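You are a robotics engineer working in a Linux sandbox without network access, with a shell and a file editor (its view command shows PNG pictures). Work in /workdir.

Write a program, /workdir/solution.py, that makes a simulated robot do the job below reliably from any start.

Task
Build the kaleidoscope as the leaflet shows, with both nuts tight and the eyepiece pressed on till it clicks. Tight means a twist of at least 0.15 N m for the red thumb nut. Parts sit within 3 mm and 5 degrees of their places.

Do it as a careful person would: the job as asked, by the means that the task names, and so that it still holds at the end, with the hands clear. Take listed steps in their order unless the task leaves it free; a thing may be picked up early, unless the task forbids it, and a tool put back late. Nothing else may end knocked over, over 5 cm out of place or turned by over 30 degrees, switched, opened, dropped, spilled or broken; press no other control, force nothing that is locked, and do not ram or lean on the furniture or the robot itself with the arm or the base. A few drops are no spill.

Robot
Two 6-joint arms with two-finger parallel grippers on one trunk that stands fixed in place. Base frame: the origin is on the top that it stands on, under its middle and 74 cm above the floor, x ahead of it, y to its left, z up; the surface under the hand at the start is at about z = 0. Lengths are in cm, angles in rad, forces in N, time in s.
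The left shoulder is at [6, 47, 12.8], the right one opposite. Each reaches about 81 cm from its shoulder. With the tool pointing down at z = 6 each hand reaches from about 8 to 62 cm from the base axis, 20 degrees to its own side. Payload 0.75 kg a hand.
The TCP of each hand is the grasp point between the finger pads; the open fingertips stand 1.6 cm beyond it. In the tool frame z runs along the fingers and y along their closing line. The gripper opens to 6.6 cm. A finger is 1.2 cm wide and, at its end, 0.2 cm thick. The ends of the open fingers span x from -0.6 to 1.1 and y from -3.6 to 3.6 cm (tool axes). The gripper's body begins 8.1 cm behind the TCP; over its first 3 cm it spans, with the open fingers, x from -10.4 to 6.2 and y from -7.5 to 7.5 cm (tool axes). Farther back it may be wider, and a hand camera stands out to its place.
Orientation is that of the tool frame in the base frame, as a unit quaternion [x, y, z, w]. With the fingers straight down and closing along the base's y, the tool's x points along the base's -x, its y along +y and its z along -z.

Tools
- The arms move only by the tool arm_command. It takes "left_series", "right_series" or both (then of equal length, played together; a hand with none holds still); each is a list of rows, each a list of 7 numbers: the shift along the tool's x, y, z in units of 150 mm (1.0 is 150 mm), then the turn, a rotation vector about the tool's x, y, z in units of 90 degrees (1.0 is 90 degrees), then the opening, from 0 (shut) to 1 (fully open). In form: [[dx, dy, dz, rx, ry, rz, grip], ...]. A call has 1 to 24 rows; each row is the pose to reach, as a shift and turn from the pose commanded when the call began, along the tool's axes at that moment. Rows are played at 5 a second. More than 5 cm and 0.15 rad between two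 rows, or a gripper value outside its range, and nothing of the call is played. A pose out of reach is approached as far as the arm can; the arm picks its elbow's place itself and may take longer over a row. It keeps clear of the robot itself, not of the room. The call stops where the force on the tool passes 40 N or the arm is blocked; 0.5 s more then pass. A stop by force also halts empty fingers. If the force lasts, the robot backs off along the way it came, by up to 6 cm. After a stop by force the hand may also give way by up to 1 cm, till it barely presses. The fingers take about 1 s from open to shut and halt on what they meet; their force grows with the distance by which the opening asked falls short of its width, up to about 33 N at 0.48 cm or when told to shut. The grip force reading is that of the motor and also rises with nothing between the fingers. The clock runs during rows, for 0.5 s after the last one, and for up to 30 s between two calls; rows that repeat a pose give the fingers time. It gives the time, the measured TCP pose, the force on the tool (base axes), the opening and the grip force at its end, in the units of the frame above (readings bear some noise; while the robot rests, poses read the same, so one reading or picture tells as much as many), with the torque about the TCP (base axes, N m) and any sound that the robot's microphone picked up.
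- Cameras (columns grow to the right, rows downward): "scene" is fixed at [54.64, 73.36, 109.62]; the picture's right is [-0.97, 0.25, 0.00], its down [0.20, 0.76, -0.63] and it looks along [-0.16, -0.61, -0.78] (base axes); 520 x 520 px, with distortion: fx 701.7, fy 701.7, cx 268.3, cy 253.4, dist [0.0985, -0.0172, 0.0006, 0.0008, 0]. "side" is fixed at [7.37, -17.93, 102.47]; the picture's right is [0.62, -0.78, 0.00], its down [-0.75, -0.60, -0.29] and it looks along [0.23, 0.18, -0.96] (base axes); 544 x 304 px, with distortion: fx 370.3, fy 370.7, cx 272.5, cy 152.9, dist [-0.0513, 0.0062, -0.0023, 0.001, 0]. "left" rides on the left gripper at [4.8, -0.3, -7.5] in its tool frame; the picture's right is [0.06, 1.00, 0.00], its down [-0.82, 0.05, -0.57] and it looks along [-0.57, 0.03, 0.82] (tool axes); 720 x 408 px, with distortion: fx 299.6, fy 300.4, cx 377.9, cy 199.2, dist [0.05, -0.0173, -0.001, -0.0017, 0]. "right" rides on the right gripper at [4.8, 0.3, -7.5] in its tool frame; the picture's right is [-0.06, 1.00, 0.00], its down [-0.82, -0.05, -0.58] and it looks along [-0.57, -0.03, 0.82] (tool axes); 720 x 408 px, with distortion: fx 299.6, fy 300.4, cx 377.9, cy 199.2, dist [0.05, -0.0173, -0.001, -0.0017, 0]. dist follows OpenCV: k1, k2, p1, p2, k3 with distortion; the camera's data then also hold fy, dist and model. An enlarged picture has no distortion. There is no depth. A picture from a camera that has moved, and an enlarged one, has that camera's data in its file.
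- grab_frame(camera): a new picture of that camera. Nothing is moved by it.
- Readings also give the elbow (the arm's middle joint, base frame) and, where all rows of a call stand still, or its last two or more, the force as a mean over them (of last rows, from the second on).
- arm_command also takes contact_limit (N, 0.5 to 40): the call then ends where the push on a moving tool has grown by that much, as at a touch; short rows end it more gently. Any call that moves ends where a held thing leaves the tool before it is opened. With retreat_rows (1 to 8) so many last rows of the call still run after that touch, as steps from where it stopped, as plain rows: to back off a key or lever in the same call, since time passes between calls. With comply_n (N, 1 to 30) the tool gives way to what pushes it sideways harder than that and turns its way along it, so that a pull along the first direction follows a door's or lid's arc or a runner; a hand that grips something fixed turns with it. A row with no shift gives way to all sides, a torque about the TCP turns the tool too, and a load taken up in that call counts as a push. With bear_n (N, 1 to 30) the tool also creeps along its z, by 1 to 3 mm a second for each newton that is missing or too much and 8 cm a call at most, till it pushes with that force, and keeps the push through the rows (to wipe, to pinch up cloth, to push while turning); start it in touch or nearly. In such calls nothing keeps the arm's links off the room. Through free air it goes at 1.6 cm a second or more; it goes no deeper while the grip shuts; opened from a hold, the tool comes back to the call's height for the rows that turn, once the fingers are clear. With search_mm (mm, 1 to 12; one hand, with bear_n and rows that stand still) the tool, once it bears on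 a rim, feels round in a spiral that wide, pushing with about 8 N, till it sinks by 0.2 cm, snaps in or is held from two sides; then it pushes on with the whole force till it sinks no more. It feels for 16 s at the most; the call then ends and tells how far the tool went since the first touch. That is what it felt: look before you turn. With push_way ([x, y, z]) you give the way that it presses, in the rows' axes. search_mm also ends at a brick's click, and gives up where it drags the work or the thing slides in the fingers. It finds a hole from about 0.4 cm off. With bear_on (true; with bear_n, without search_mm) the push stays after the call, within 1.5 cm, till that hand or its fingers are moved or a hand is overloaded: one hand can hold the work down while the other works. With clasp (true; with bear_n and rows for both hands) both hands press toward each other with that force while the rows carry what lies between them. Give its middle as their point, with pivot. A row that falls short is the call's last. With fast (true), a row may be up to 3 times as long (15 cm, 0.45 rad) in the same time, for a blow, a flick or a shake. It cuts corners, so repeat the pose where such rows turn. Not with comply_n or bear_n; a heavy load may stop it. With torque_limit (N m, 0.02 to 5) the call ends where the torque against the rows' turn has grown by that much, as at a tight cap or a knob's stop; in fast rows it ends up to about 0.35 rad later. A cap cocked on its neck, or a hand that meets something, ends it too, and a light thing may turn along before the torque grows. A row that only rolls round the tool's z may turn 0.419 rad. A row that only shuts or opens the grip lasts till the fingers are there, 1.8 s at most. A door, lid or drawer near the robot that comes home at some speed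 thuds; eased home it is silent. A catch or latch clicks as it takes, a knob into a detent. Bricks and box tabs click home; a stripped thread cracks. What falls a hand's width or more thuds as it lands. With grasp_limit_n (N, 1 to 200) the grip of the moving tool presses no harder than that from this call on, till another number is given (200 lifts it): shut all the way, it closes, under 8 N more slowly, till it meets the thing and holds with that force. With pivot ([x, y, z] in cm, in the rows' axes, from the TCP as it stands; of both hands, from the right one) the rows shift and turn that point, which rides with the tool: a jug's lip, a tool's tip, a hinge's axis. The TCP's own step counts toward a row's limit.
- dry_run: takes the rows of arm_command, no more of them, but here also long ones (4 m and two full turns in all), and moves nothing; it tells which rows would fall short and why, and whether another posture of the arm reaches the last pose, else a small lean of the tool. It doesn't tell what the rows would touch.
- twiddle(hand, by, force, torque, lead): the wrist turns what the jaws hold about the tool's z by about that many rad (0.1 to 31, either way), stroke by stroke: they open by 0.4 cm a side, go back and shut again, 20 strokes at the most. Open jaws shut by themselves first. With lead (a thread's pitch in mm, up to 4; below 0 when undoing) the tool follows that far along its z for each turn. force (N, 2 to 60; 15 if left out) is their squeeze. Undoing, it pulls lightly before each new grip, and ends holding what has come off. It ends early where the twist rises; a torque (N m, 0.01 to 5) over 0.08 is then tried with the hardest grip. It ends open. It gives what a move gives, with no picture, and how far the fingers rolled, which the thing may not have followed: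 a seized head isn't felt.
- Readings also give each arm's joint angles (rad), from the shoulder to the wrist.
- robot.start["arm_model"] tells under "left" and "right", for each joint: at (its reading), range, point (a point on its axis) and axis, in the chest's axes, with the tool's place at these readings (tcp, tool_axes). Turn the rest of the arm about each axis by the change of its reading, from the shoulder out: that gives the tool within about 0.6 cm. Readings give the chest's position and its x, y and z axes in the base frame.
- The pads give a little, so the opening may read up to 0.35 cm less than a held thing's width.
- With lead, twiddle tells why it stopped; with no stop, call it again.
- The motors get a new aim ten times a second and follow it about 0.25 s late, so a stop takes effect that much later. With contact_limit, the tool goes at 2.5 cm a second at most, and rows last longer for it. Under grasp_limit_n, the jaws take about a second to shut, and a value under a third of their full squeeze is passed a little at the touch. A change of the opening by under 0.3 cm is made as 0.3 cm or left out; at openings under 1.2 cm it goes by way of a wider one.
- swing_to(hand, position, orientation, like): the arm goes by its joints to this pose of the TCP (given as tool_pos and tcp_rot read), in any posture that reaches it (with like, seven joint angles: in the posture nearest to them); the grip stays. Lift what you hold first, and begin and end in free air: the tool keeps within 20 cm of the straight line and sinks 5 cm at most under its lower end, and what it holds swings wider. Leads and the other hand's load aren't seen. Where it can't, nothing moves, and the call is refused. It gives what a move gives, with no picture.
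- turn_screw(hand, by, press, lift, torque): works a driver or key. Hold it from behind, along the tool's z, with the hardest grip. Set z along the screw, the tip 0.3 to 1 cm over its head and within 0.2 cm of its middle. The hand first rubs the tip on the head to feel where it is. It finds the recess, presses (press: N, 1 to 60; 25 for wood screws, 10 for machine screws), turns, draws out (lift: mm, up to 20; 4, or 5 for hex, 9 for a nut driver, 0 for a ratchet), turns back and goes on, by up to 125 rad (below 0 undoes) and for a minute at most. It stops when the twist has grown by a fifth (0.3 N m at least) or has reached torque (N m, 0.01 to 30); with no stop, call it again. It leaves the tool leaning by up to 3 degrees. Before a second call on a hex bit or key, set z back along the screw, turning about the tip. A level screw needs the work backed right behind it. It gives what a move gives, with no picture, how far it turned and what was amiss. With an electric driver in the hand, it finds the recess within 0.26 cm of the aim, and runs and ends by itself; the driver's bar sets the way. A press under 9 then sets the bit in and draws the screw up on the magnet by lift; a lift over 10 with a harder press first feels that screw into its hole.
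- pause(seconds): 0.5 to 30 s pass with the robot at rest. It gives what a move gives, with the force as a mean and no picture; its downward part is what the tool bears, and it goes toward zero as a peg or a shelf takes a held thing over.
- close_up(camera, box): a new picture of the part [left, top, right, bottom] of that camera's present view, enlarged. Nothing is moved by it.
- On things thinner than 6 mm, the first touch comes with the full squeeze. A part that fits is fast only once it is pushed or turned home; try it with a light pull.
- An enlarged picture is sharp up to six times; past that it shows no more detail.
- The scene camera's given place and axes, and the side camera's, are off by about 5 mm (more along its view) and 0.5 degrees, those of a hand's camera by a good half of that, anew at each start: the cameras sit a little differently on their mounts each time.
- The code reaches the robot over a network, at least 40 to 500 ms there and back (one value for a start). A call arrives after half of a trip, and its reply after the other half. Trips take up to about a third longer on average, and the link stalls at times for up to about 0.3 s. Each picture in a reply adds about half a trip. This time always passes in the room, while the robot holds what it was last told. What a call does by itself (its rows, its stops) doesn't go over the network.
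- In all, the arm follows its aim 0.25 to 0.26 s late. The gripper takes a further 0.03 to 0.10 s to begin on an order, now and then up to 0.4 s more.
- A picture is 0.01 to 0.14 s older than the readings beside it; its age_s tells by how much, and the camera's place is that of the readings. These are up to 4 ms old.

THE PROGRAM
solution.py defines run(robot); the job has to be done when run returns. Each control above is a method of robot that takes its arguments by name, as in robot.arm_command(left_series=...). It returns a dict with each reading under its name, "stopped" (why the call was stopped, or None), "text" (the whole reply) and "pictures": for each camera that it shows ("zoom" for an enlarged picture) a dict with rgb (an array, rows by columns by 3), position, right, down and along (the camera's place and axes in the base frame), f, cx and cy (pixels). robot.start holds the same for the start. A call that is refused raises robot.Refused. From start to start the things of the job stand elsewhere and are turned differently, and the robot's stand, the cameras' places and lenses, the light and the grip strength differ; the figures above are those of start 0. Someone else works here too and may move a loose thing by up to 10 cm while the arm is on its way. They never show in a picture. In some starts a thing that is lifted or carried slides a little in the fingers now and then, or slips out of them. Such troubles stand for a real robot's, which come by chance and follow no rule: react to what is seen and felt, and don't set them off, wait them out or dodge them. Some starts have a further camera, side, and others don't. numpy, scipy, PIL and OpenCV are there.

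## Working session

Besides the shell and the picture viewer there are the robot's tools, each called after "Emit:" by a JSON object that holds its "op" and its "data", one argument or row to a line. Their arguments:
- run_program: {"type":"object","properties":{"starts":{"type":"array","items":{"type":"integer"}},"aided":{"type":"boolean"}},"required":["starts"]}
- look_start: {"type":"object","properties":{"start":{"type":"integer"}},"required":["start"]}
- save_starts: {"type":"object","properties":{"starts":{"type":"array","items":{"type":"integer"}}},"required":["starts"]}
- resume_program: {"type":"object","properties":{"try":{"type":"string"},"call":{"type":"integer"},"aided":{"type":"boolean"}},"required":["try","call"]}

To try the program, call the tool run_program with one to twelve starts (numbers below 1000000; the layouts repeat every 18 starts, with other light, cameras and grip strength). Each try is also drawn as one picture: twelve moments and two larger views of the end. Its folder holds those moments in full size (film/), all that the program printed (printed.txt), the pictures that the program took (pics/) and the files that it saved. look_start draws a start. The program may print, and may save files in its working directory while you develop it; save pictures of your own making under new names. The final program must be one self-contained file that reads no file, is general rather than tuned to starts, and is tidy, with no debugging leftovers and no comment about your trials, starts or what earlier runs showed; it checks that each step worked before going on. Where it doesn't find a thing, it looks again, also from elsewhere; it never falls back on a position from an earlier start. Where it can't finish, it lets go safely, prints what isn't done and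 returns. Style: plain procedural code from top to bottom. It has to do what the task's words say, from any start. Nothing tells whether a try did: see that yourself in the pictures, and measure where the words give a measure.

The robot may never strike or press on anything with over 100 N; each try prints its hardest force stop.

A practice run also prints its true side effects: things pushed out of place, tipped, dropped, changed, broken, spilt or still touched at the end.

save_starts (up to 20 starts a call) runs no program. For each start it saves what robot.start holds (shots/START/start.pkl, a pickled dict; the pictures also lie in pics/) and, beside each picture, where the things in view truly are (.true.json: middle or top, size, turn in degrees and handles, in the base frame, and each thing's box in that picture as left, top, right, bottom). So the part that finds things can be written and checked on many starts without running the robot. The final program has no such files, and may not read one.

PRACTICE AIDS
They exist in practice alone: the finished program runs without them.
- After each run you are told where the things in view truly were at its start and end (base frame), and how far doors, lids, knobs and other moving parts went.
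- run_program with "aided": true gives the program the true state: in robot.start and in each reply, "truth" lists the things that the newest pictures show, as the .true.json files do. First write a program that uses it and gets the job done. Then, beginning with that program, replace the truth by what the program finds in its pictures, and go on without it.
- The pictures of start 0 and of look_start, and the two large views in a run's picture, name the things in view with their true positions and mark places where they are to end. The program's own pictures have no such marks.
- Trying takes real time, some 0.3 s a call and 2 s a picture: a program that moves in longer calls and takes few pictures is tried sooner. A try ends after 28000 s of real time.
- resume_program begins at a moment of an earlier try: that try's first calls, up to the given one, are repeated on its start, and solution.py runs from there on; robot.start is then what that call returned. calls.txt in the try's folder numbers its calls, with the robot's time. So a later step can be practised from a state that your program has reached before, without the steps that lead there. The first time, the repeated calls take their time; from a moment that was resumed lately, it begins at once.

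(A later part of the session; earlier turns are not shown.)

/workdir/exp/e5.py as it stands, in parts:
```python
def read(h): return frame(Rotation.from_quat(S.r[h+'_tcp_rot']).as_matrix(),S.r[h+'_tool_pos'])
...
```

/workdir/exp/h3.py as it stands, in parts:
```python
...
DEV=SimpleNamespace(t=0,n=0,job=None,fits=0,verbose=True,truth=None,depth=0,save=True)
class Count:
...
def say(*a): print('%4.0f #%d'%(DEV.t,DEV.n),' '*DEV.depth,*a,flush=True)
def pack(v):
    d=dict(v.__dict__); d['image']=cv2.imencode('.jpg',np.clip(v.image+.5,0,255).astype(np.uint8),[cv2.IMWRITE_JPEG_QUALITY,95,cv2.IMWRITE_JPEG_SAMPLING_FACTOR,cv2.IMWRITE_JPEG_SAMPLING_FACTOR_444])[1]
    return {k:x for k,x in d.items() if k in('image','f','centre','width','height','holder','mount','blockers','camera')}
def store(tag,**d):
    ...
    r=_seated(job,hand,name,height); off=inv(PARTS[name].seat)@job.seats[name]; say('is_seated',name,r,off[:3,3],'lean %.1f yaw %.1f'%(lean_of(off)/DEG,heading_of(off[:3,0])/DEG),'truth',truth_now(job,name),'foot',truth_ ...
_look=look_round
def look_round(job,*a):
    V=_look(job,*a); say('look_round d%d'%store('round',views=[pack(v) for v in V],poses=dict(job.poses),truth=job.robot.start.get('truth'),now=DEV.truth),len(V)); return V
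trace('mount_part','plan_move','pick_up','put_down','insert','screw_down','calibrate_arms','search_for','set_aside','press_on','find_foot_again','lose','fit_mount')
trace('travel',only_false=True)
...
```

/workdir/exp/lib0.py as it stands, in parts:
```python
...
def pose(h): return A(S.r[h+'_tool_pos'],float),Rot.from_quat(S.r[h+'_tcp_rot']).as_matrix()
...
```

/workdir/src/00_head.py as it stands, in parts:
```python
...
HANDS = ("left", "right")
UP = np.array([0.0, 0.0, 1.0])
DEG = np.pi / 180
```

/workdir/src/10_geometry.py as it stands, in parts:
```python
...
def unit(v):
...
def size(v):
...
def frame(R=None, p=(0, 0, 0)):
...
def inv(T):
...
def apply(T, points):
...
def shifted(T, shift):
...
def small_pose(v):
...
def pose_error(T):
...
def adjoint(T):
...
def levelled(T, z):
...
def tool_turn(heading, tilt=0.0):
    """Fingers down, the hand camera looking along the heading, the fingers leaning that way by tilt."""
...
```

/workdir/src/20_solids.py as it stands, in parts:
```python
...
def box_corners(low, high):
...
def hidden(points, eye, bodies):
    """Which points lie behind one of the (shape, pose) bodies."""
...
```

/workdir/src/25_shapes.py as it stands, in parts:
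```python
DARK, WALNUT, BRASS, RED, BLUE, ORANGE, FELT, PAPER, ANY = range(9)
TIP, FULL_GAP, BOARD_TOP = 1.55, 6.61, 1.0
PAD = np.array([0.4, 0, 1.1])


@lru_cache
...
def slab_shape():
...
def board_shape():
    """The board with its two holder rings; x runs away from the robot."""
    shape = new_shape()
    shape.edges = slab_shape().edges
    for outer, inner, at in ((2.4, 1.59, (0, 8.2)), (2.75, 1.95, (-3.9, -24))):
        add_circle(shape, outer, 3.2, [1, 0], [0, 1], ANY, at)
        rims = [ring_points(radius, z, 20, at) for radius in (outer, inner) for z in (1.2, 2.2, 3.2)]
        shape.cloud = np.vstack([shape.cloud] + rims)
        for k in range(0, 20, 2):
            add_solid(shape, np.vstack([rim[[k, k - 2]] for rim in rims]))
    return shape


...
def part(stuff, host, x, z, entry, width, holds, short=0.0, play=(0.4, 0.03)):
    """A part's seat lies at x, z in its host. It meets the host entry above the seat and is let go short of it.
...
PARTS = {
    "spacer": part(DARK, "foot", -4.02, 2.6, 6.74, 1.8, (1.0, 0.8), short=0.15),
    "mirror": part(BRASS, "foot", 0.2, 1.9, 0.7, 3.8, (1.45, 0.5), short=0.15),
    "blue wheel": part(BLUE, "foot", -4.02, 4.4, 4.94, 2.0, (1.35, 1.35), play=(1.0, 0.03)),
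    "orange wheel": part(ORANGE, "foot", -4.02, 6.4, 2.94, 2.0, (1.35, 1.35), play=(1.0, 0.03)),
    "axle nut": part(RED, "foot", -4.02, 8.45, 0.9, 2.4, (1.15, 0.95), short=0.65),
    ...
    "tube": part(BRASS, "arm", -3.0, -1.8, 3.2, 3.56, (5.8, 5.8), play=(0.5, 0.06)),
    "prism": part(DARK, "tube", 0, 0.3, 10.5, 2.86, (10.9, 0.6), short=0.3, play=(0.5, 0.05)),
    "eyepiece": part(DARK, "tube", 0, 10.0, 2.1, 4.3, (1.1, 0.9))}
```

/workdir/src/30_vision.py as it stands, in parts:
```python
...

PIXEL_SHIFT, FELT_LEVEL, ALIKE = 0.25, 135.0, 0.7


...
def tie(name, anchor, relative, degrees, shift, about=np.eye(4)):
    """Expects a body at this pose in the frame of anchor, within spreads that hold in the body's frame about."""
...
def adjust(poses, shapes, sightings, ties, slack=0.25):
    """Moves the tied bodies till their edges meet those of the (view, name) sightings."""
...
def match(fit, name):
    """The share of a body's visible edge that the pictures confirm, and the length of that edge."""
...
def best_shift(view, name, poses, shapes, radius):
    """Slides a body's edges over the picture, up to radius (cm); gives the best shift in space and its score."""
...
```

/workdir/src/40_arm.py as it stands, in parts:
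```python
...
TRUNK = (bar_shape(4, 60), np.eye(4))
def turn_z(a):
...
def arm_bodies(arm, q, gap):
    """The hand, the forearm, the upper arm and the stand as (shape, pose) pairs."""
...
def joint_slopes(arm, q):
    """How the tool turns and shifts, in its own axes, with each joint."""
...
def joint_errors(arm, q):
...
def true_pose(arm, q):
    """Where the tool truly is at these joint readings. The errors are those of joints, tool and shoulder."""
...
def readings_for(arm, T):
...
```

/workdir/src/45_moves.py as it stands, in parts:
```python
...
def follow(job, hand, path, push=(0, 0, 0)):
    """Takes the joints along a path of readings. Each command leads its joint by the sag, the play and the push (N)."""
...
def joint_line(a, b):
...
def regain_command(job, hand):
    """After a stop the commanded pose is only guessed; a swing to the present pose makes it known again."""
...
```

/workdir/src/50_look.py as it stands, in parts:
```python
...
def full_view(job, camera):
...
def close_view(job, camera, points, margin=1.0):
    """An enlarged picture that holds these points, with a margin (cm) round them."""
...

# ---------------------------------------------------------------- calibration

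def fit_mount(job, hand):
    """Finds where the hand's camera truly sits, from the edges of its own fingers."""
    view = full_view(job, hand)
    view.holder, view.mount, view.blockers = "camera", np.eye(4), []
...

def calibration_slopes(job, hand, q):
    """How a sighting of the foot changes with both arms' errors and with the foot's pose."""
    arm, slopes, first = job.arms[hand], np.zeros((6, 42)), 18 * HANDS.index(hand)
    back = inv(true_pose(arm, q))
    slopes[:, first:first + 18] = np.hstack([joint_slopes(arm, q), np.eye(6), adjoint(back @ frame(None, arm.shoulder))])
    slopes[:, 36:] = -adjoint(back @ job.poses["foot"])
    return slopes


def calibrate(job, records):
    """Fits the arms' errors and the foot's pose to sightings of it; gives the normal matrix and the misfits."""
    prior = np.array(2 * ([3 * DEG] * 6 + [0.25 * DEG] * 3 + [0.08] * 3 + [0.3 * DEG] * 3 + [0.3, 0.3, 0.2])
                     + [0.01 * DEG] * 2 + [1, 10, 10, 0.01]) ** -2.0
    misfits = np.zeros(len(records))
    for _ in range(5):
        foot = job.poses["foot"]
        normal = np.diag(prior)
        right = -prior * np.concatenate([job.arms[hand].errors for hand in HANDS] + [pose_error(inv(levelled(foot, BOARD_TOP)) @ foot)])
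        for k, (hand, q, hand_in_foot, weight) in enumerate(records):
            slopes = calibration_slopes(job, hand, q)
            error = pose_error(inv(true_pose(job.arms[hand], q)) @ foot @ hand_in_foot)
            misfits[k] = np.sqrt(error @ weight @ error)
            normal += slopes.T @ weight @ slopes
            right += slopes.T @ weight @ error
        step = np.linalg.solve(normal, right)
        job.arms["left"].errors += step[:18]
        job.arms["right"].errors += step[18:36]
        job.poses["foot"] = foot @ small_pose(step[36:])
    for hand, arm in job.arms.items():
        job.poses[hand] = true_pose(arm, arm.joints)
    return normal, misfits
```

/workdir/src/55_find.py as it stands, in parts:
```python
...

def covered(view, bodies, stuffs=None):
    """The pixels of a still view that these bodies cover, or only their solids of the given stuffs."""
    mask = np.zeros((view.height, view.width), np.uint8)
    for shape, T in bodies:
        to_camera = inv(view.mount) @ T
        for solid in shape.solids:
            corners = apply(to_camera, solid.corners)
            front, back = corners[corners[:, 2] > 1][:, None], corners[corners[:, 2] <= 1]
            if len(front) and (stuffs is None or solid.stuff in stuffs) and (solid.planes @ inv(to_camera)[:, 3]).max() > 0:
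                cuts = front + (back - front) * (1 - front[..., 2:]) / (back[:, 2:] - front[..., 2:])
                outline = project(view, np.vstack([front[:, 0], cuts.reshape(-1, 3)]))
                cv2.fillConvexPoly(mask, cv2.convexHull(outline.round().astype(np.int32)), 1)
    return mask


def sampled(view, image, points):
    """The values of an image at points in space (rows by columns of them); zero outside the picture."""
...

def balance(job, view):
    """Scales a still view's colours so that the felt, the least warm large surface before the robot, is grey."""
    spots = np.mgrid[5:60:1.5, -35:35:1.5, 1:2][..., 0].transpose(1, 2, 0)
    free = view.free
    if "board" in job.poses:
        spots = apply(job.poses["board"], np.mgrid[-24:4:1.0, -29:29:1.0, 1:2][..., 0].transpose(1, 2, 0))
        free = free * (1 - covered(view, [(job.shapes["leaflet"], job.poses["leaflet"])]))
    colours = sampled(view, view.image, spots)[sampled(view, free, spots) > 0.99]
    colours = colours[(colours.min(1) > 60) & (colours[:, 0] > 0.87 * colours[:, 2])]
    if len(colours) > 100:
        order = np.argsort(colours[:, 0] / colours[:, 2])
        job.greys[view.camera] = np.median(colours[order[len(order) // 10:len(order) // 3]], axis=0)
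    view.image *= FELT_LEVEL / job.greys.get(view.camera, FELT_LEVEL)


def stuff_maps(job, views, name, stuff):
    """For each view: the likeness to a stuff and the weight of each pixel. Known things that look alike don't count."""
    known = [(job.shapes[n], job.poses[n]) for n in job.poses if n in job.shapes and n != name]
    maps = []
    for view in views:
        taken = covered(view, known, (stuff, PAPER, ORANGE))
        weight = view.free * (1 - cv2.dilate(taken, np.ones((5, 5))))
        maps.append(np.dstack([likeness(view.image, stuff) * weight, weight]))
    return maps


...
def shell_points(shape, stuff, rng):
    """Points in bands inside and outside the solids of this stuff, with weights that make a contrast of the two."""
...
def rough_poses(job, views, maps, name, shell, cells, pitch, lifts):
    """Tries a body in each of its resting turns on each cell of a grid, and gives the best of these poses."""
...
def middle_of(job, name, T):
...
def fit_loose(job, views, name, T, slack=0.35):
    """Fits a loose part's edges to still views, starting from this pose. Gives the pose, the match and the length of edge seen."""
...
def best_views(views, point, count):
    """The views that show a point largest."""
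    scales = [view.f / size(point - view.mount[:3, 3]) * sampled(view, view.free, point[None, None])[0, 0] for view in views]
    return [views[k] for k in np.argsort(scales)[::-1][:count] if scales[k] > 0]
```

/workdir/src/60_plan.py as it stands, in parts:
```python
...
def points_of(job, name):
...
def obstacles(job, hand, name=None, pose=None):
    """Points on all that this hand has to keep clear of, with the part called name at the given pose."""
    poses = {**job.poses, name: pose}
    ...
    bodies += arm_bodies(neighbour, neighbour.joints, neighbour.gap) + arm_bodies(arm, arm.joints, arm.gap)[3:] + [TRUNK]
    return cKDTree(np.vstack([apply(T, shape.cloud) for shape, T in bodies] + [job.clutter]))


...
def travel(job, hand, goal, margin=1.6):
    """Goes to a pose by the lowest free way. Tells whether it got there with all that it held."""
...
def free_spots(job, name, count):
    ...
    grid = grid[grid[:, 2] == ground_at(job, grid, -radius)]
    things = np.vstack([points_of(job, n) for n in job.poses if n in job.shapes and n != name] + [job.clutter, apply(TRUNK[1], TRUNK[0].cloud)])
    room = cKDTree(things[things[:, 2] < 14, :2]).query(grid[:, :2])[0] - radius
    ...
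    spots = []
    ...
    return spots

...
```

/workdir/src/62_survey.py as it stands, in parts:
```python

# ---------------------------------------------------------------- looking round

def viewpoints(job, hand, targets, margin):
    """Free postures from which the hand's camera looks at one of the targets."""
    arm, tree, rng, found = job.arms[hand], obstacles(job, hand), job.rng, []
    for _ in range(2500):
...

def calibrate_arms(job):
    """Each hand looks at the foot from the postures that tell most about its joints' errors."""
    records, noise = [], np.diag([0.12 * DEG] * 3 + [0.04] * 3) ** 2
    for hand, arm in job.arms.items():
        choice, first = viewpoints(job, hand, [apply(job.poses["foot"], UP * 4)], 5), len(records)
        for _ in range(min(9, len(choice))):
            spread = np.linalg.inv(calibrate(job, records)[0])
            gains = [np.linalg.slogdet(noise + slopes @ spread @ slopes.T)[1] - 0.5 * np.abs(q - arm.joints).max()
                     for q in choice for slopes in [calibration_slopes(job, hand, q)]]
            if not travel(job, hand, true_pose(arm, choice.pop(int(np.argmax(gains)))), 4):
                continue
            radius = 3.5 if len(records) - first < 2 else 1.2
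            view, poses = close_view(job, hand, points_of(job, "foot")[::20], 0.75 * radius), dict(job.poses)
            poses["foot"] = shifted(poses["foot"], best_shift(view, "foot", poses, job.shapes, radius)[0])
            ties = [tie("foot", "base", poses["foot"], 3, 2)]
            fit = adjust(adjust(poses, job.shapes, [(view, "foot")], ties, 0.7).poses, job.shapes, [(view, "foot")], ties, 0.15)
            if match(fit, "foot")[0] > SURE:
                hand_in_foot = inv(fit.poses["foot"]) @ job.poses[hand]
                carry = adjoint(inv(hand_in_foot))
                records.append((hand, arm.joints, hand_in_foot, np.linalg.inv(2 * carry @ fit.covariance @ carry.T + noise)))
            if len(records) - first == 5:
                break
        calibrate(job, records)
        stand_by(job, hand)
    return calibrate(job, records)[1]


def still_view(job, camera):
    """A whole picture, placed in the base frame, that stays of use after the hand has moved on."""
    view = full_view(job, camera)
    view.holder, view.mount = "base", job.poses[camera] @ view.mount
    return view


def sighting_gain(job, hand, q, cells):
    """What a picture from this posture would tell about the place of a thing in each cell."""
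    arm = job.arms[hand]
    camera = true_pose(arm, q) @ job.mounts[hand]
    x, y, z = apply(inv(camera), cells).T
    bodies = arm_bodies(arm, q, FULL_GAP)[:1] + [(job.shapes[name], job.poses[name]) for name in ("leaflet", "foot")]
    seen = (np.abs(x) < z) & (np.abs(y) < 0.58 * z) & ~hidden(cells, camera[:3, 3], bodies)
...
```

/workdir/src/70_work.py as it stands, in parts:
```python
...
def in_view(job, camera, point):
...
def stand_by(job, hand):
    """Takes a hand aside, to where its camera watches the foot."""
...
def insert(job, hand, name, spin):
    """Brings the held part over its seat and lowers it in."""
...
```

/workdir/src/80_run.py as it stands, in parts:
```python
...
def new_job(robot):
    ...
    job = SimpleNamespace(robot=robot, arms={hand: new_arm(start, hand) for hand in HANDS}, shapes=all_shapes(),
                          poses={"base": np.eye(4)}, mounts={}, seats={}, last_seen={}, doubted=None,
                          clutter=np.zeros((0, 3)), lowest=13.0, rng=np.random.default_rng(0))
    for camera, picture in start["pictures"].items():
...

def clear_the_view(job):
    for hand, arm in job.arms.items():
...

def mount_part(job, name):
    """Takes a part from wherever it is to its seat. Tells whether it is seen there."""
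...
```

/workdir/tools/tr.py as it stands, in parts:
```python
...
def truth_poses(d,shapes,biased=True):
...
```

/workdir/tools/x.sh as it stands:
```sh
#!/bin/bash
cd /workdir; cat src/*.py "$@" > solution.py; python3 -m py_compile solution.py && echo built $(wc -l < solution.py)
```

```bash
cd /workdir && python3 - <<'E'
s=open('src/50_look.py').read()
old=s[s.index("def calibration_slopes"):]
new='''def calibration_slopes(job, hand, q):
    """How a sighting of the foot changes with both arms' errors and with the foot's pose."""
    arm, slopes, first = job.arms[hand], np.zeros((6, 42)), 18 * HANDS.index(hand)
    back = inv(true_pose(arm, q))
    by_joints = adjoint(inv(small_pose(arm.errors[6:12]))) @ joint_slopes(arm, q + joint_errors(arm, q))
    slopes[:, first:first + 18] = np.hstack([by_joints, np.eye(6), adjoint(back @ frame(None, arm.shoulder))])
    slopes[:, 36:] = -adjoint(back @ job.poses["foot"])
    return slopes


def calibrate(job, records, expected):
    """Fits the arms' errors and the foot's pose to sightings of it; gives the normal matrix and the misfits."""
    of_arm = np.concatenate([np.array([1.2, 0.5, 1.2, 3, 2, 3]) * DEG, [0.25 * DEG] * 3, [0.08] * 3, [0.3 * DEG] * 3, [0.3, 0.3, 0.2]])
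    prior = np.concatenate([of_arm, of_arm, [0.01 * DEG, 0.01 * DEG, 3 * DEG, 1.5, 1.5, 0.01]]) ** -2.0
    misfits = np.zeros(len(records))
    for _ in range(5):
        foot = job.poses["foot"]
        normal = np.diag(prior)
        right = -prior * np.concatenate([job.arms[hand].errors for hand in HANDS] + [pose_error(inv(expected) @ foot)])
        for k, (hand, q, hand_in_foot, weight) in enumerate(records):
            slopes = calibration_slopes(job, hand, q)
            error = pose_error(inv(true_pose(job.arms[hand], q)) @ foot @ hand_in_foot)
            misfits[k] = np.sqrt(error @ weight @ error)
            normal += slopes.T @ weight @ slopes
            right += slopes.T @ weight @ error
        step = np.linalg.solve(normal, right)
        job.arms["left"].errors += step[:18]
        job.arms["right"].errors += step[18:36]
        job.poses["foot"] = foot @ small_pose(step[36:])
    for hand, arm in job.arms.items():
        job.poses[hand] = true_pose(arm, arm.joints)
    return normal, misfits


def foot_record(job, hand, radius):
    """Measures where the hand is against the foot, which may be radius off its expected place; None if it isn't seen."""
    view = close_view(job, hand, points_of(job, "foot")[::20], 0.75 * radius)
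    camera, fits = job.poses[hand] @ view.mount, []
    for angle in (0, -2, 2):
        foot = camera @ frame(turn_z(angle * radius * DEG)) @ inv(camera) @ job.poses["foot"]
        poses = {**job.poses, "foot": shifted(foot, best_shift(view, "foot", {**job.poses, "foot": foot}, job.shapes, radius)[0])}
        ties = [tie("foot", "base", poses["foot"], 3, 2)]
        fits.append(adjust(adjust(poses, job.shapes, [(view, "foot")], ties, 0.7).poses, job.shapes, [(view, "foot")], ties, 0.15))
    fit = max(fits, key=lambda f: match(f, "foot")[0])
    if match(fit, "foot")[0] < CLEAR:
        return None
    hand_in_foot = inv(fit.poses["foot"]) @ job.poses[hand]
    carry = adjoint(inv(hand_in_foot))
    return hand, job.arms[hand].joints, hand_in_foot, np.linalg.inv(2 * carry @ fit.covariance @ carry.T + POSE_NOISE)
'''
s=s.replace(old,new).replace("# ---------------------------------------------------------------- calibration\n","# ---------------------------------------------------------------- calibration\n\nPOSE_NOISE = np.diag([0.12 * DEG] * 3 + [0.04] * 3) ** 2\n\n")
open('src/50_look.py','w').write(s)

s=open('src/30_vision.py').read()
s=s.replace("PIXEL_SHIFT, FELT_LEVEL, ALIKE = 0.25, 135.0, 0.7\n","PIXEL_SHIFT, FELT_LEVEL, ALIKE = 0.25, 135.0, 0.0\nSEEN, CLEAR = 0.47, 0.62\n")
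open('src/30_vision.py','w').write(s)

s=open('src/62_survey.py').read()
old=s[s.index("def calibrate_arms"):]
new='''def calibrate_arms(job):
    """Each hand looks at the foot from the postures that tell most about its joints' errors. Tells whether the sightings agree."""
    records, expected = [], job.poses["foot"]
    for hand, arm in job.arms.items():
        choice = viewpoints(job, hand, [apply(job.poses["foot"], UP * 4)], 5)
        for _ in range(min(11, len(choice))):
            normal, misfits = calibrate(job, records, expected)
            while max(misfits, default=0) > 4.5:
                records.pop(misfits.argmax())
                normal, misfits = calibrate(job, records, expected)
            count = sum(record[0] == hand for record in records)
            if count >= 5:
                break
            spread = np.linalg.inv(normal)
            gains = [np.linalg.slogdet(POSE_NOISE + slopes @ spread @ slopes.T)[1] - 0.5 * np.abs(q - arm.joints).max()
                     for q in choice for slopes in [calibration_slopes(job, hand, q)]]
            if travel(job, hand, true_pose(arm, choice.pop(int(np.argmax(gains)))), 4):
                records += filter(None, [foot_record(job, hand, 4.0 if count < 2 else 1.5)])
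        stand_by(job, hand)
    misfits = calibrate(job, records, expected)[1]
    return all(sum(record[0] == hand for record in records) >= 4 for hand in HANDS) and misfits.max() < 6


def still_view(job, camera, points=None):
    """A picture, whole or of these points, that is placed in the base frame and stays of use after the hand has moved on."""
    view = full_view(job, camera) if points is None else close_view(job, camera, points, 0.0)
    view.holder, view.mount = "base", job.poses[camera] @ view.mount
    view.free = 1 - cv2.dilate(covered(view, view.blockers), np.ones((9, 9))).astype(np.float32)
    balance(job, view, points is None)
    return view


def sighting_gain(job, hand, q, cells):
    """What a picture from this posture would tell about the place of a thing in each cell."""
    arm = job.arms[hand]
    camera = true_pose(arm, q) @ job.mounts[hand]
    x, y, z = apply(inv(camera), cells).T
    bodies = arm_bodies(arm, q, FULL_GAP)[:1] + [(job.shapes[name], job.poses[name]) for name in job.poses if name in job.shapes]
    seen = (np.abs(x) < z) & (np.abs(y) < 0.58 * z) & ~hidden(cells, camera[:3, 3], bodies)
    rays = unit(cells - camera[:3, 3])
    return (np.eye(3) - rays[:, :, None] * rays[:, None]) * (seen * (30 / np.maximum(z, 20)) ** 2)[:, None, None]


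def look_round(job, cells, count, closely=None):
    """Pictures from every camera, and from the count postures of the free hands that show most of the cells.

    They are whole pictures, or enlarged ones of the points given as closely.
    """
    hands, options = [hand for hand in HANDS if not job.arms[hand].load], []
    for hand in hands:
        stand_by(job, hand)
        options += [(hand, q, sighting_gain(job, hand, q, cells)) for q in viewpoints(job, hand, cells, 3)]
    views = [still_view(job, camera, closely) for camera in job.mounts if closely is None or in_view(job, camera, closely.mean(0))]
    known, chosen = 0.15 * np.eye(3) + sum(sighting_gain(job, hand, job.arms[hand].joints, cells) for hand in HANDS), []
    for _ in range(min(count, len(options))):
        chosen.append(options.pop(int(np.argmax([np.linalg.slogdet(known + gain)[1].sum() for _, _, gain in options]))))
        known = known + chosen[-1][2]
    for hand in hands:
        arm, postures = job.arms[hand], [q for h, q, _ in chosen if h == hand]
        while postures:
            postures.sort(key=lambda q: -len(joint_line(arm.joints, q)))
            if travel(job, hand, true_pose(arm, postures.pop()), 2.5):
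                views.append(still_view(job, hand, closely))
        stand_by(job, hand)
    return views


def cells_round(job, around, radius):
    """Points over the table, within radius of a point, that a hand can reach."""
    cells = np.array(list(product(np.arange(2, 68, 4.0), np.arange(-66, 56, 4.0), [2.0])))
    reach = np.array([np.linalg.norm((cells - arm.shoulder)[:, :2], axis=1) for arm in job.arms.values()]).min(0)
    cells = cells[(reach > 12) & (reach < 70)]
    distances = np.linalg.norm((cells - around)[:, :2], axis=1)
    return cells[distances < radius + distances.min()]


def find_station(job):
    """Finds the board and the foot, in the first of the cameras that shows both clearly."""
    for attempt in range(3):
        clear_the_view(job, attempt)
        for camera in sorted(job.mounts, key=lambda c: c in HANDS):
            views = [still_view(job, camera)]
            if find_fixture(job, views, "foot") and find_fixture(job, views, "board"):
                return True
            for name in ("foot", "board", "leaflet"):
                job.poses.pop(name, None)
    return False


def aim_camera(job, view):
    """Corrects a fixed camera's pose, and that of its still view, by the foot, the board and the leaflet."""
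    loose = SimpleNamespace(**{**vars(view), "holder": view.camera, "mount": np.eye(4)})
    poses, given = dict(job.poses), job.poses[view.camera]
    poses[view.camera] = shifted(given, -best_shift(loose, "foot", poses, job.shapes, 4)[0])
    sightings = [(loose, name) for name in ("foot", "board", "leaflet")]
    fit = adjust(poses, job.shapes, sightings, [tie(view.camera, "base", given, 0.6, [0.6, 0.6, 1])], 0.5)
    if match(fit, "foot")[0] > SEEN:
        view.mount = job.poses[view.camera] = fit.poses[view.camera]


def survey(job):
    """Finds the board and the foot, measures the arms against them, and gives pictures of the whole table."""
    for _ in range(3):
        if find_station(job) and calibrate_arms(job):
            views = look_round(job, cells_round(job, MIDDLE, 70), 8)
            if find_fixture(job, [view for view in views if view.camera in HANDS], "board"):
                for view in views:
                    if view.camera not in HANDS:
                        aim_camera(job, view)
                return views
    return None
'''
s=s.replace(old,new)
s=s.replace("# ---------------------------------------------------------------- looking round\n","# ---------------------------------------------------------------- looking round\n\nMIDDLE = np.array([30.0, -5.0, 0.0])\n\n")
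s=s.replace('''def viewpoints(job''','''def clear_the_view(job, attempt):
    """Takes the hands up and aside, differently at each attempt, and measures where their cameras sit."""
    for hand, arm in job.arms.items():
        regain_command(job, hand)
        side, arm.opening = np.sign(arm.shoulder[1]), FULL_GAP
        goal = frame(tool_turn(-side * (1 - 0.15 * attempt)), [27 - 4 * attempt, (40 - 8 * attempt) * side, 27 + 3 * attempt])
        follow(job, hand, joint_line(arm.joints, readings_for(arm, goal)))
        fit_mount(job, hand)


def viewpoints(job''')
open('src/62_survey.py','w').write(s)

s=open('src/80_run.py').read()
old=s[s.index("def clear_the_view"):s.index("def mount_part")]
s=s.replace(old,'').replace("doubted=None,\n                          clutter=np.zeros((0, 3)), lowest","doubted=None,\n                          greys={}, clicked=False, lowest")
open('src/80_run.py','w').write(s)

s=open('src/60_plan.py').read()
s=s.replace(" for shape, T in bodies] + [job.clutter]))"," for shape, T in bodies]))").replace(" + [job.clutter, apply(TRUNK[1], TRUNK[0].cloud)])"," + [TRUNK[0].cloud])")
open('src/60_plan.py','w').write(s)

s=open('src/55_find.py').read()
old=s[s.index("def balance"):s.index("def stuff_maps")]
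new='''def balance(job, view, whole):
    """Scales a still view's colours so that the felt, the least warm large surface before the robot, is grey."""
    spots, free = grid(MIDDLE + UP, 30, 1.5), view.free
    if "board" in job.poses:
        spots = apply(job.poses["board"], grid([-10, 0, BOARD_TOP], [14, 29], 1.0))
        free = free * (1 - covered(view, [(job.shapes["leaflet"], job.poses["leaflet"])]))
    colours = sampled(view, view.image, spots)[sampled(view, free, spots) > 0.99]
    colours = colours[(colours.min(1) > 60) & (colours[:, 0] > 0.87 * colours[:, 2])]
    if whole and len(colours) > 100:
        order = np.argsort(colours[:, 0] / colours[:, 2])
        job.greys[view.camera] = np.median(colours[order[len(order) // 10:len(order) // 3]], axis=0)
    view.image *= FELT_LEVEL / job.greys.get(view.camera, FELT_LEVEL)


'''
s=s.replace(old,new)
s=s.replace('''def covered(view''','''def grid(middle, half, pitch):
    """Rows and columns of points in a level plane."""
    x, y = np.broadcast_to(half, 2)
    return np.mgrid[-x:x:pitch, -y:y:pitch, 0:1][..., 0].transpose(1, 2, 0) + middle


def covered(view''')
s+='''

def find_fixture(job, views, name):
    """Finds the foot, with all that is seated on it, or the board with its leaflet. Tells whether it is clearly seen."""
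    if name == "board":
        shape, stuff, slack, riders = slab_shape(), FELT, 2.5, {"leaflet": np.eye(4)}
    else:
        shape, stuff, slack = job.shapes[name], WALNUT, 0.8
        riders = {n: inv(job.poses[name]) @ job.poses[n] for n in job.seats}
    maps = stuff_maps(job, views, [name, *riders], stuff)
    rough = rough_poses(job, views, maps, name, shell_points(shape, stuff, job.rng), grid(MIDDLE, 70, 1.0), 1.0, [0])
    best, found = CLEAR, None
    for T in [T for _, T in rough[:16]] + [job.poses[n] for n in job.poses if n == name]:
        poses = {**job.poses, name: T, **{n: T @ relative for n, relative in riders.items()}}
        ties = [tie(name, "base", T, [0.1, 0.1, 6], [3, 3, 0.1])] + [tie(n, name, relative, 0.3, 0.1) for n, relative in riders.items()]
        fit = adjust(poses, job.shapes, [(view, n) for view in best_views(views, T[:3, 3], 5) for n in (name, *riders)], ties, slack)
        score = np.mean([match(fit, n)[0] for n in (name, *riders) if n in ("board", "leaflet", "foot")])
        if score > best:
            best, found = score, levelled(fit.poses[name], T[2, 3])
    if found is not None:
        job.poses.update({name: found, **{n: found @ relative for n, relative in riders.items()}})
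    return found is not None


def likely_places(job, views, name, cells, lifts):
    """The poses in which a part suits the colours and edges of these views best, one for each place, the best first."""
    stuff = PARTS[name].stuff
    rough = rough_poses(job, views, stuff_maps(job, views, [name], stuff), name, shell_points(job.shapes[name], stuff, job.rng),
                        cells, 0.5, lifts)
    if name == "prism":
        rough.insert(0, (0.4, job.poses["board"] @ frame(None, [*HOLDERS[0][2], BOARD_TOP])))
    places = []
    while rough and len(places) < 8:
        point = middle_of(job, name, rough[0][1])
        near = [size(middle_of(job, name, T) - point) < 2.5 for _, T in rough]
        here, rough = [r for r, n in zip(rough, near) if n], [r for r, n in zip(rough, near) if not n]
        showing = best_views(views, point, 6)
        fit = max((fit_loose(job, showing, name, T) for _, T in here[:3]), key=lambda f: f[1])
        places.append((here[0][0] * (fit[1] - 0.35) * min(len(showing), 5), fit[0]))
    return [T for merit, T in sorted(places, key=lambda place: -place[0]) if merit > 0]
'''
s=s.replace('''def stuff_maps(job, views, name, stuff):
    """For each view: the likeness to a stuff and the weight of each pixel. Known things that look alike don't count."""
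    known = [(job.shapes[n], job.poses[n]) for n in job.poses if n in job.shapes and n != name]''','''def stuff_maps(job, views, sought, stuff):
    """For each view: the likeness to a stuff and the weight of each pixel. Known things that look alike don't count."""
    known = [(job.shapes[n], job.poses[n]) for n in job.poses if n in job.shapes and n not in sought]''')
s=s.replace("view.free, point[None, None])[0, 0] for view in views]","view.free, point[None, None])[0, 0] for view in views]")
open('src/55_find.py','w').write(s)

s=open('src/25_shapes.py').read()
s=s.replace("for outer, inner, at in ((2.4, 1.59, (0, 8.2)), (2.75, 1.95, (-3.9, -24))):","for outer, inner, at in HOLDERS:")
s=s.replace("PAD = np.array([0.4, 0, 1.1])\n","PAD = np.array([0.4, 0, 1.1])\nHOLDERS = ((2.4, 1.59, (0, 8.2)), (2.75, 1.95, (-3.9, -24)))\n")
s=s.replace('"eyepiece": part(DARK, "tube", 0, 10.0, 2.1, 4.3, (1.1, 0.9))}','"eyepiece": part(DARK, "tube", 0, 10.8, 1.3, 4.3, (1.1, 0.9), short=0.1)}')
s=s.replace("(10.9, 0.6), short=0.3,","(10.9, 0.6), short=1.15,")
open('src/25_shapes.py','w').write(s)
E
sed -i 's/\bSURE\b/SEEN/g' src/*.py tools/sv.py; sed -i '/^SEEN=/d' tools/sv.py; grep -n "def best_views" -A6 src/55_find.py; sed -n 1,30p src/62_survey.py
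```

```text
115:def best_views(views, point, count):
116-    """The views that show a point largest."""
117-    scales = [view.f / size(point - view.mount[:3, 3]) * sampled(view, view.free, point[None, None])[0, 0] for view in views]
118-    return [views[k] for k in np.argsort(scales)[::-1][:count] if scales[k] > 0]
119-
120-
121-def find_fixture(job, views, name):


# ---------------------------------------------------------------- looking round

MIDDLE = np.array([30.0, -5.0, 0.0])


def clear_the_view(job, attempt):
    """Takes the hands up and aside, differently at each attempt, and measures where their cameras sit."""
    for hand, arm in job.arms.items():
        regain_command(job, hand)
        side, arm.opening = np.sign(arm.shoulder[1]), FULL_GAP
        goal = frame(tool_turn(-side * (1 - 0.15 * attempt)), [27 - 4 * attempt, (40 - 8 * attempt) * side, 27 + 3 * attempt])
        follow(job, hand, joint_line(arm.joints, readings_for(arm, goal)))
        fit_mount(job, hand)


def viewpoints(job, hand, targets, margin):
    """Free postures from which the hand's camera looks at one of the targets."""
    arm, tree, rng, found = job.arms[hand], obstacles(job, hand), job.rng, []
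    for _ in range(2500):
        T = looking_pose(job, hand, rng.choice(targets), rng.uniform(-np.pi, np.pi), rng.uniform(20, 80) * DEG,
                         rng.uniform(24, 34), rng.normal(0, 0.25))
        q = joints_for(arm, T)
        if T[2, 3] > 18 and abs(q[5]) < 2.6 and strain(arm, q) < 1.6 and room_at(job, hand, tree, q, margin) >= margin:
            found.append(q)
            if len(found) == 70:
                break
    return found
```

```bash
cd /workdir
python3 - <<'E'
s=open('/workdir/exp/h3.py').read()
s=s.replace("""    d=dict(v.__dict__); d['image']=cv2.imencode('.jpg',np.clip(v.image+.5,0,255)""","""    d=dict(v.__dict__); d['gain']=getattr(v,'gain',np.ones(3)); d['image']=cv2.imencode('.jpg',np.clip(v.image/d['gain']+.5,0,255)""")
s=s.replace("'blockers','camera')","'blockers','camera','gain')")
s=s.replace("_look=look_round","""_balance=balance
def balance(job,view,*a):
    _balance(job,view,*a); view.gain=FELT_LEVEL/job.greys.get(view.camera,np.full(3,FELT_LEVEL))
_look=look_round""")
s=s.replace("def look_round(job,*a):\n    V=_look(job,*a);","def look_round(job,*a,**k):\n    V=_look(job,*a,**k);")
s=s.replace("'lose','fit_mount')","'lose','fit_mount','find_station','find_fixture','find_part')")
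s=s.replace("def pack(v):\n","def pack(v):\n    v=SimpleNamespace(**{**vars(v),'blockers':[(SimpleNamespace(solids=s.solids,balls=s.balls),T) for s,T in v.blockers]})\n")
open('/workdir/exp/h3.py','w').write(s)
E
(sed -n '2,15p' tools/tr.py | sed '/^def silhouette/,$d'; cat <<'E'

def run(robot):
    job=new_job(Count(robot)); views=survey(job)
    if not views: say('NO SURVEY'); return
    d=dict(views=[pack(v) for v in views],poses=dict(job.poses),truth=robot.start['truth'],now=DEV.truth); store('survey',**d)
    P,info=truth_poses(d,job.shapes); say('board',pose_error(inv(P['board'])@job.poses['board']),'errors',*[a.errors[:6]/DEG for a in job.arms.values()])
    cells=grid(MIDDLE,[38,60],.5)
    for n in ('orange wheel','blue wheel','arm','tube','axle nut','post nut','eyepiece','prism','spacer','mirror'):
        if n not in P: continue
        job.lowest=0; L=likely_places(job,views,n,cells,[0]); job.lowest=13
        true=[x for x in P if (x==n or 'nut' in x and 'nut' in n) and x not in job.poses]
        dist=lambda T:min(size(middle_of(job,n,T)-middle_of(job,x,P[x])) for x in true)
        rank=next((i for i,T in enumerate(L) if dist(T)<2.5),-1); say(n,'rank',rank,len(L))
        T0=L[rank] if rank>=0 else P[n]; x=min(true,key=lambda x:size(middle_of(job,n,T0)-middle_of(job,x,P[x])))
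        todo=[T0]+[T for T in L if dist(T)>=2.5 and size(T[:2,3]-MIDDLE[:2])<45][:1]*(n in('spacer','mirror','eyepiece','post nut'))
        for k,T in enumerate(todo):
            c=middle_of(job,n,T); r=np.linalg.norm(apply(T,job.shapes[n].cloud)-c,axis=1).max()
            V=_look(job,c+box_corners([-.7]*3,[.7]*3),2,c+box_corners([-r-.3]*3,[r+.3]*3))
            store('close',views=[pack(v) for v in V],poses=dict(job.poses),name=n,start=T,real=k==0,true=P[x],info=info[x])
        job.poses[x]=P[x]
        if x!=n: job.poses[n]=job.poses.pop(x); P[n],P[x],info[n],info[x]=P[x],P[n],info[x],info[n]
    store('pair',views=[pack(still_view(job,c,p)) for c in job.mounts for p in (None,points_of(job,'eyepiece'),points_of(job,'foot'))])
    say('done',list(DEV.last))
E
) > exp/e14.py; tools/x.sh exp/h3.py exp/e14.py
```

```text
built 1815
```

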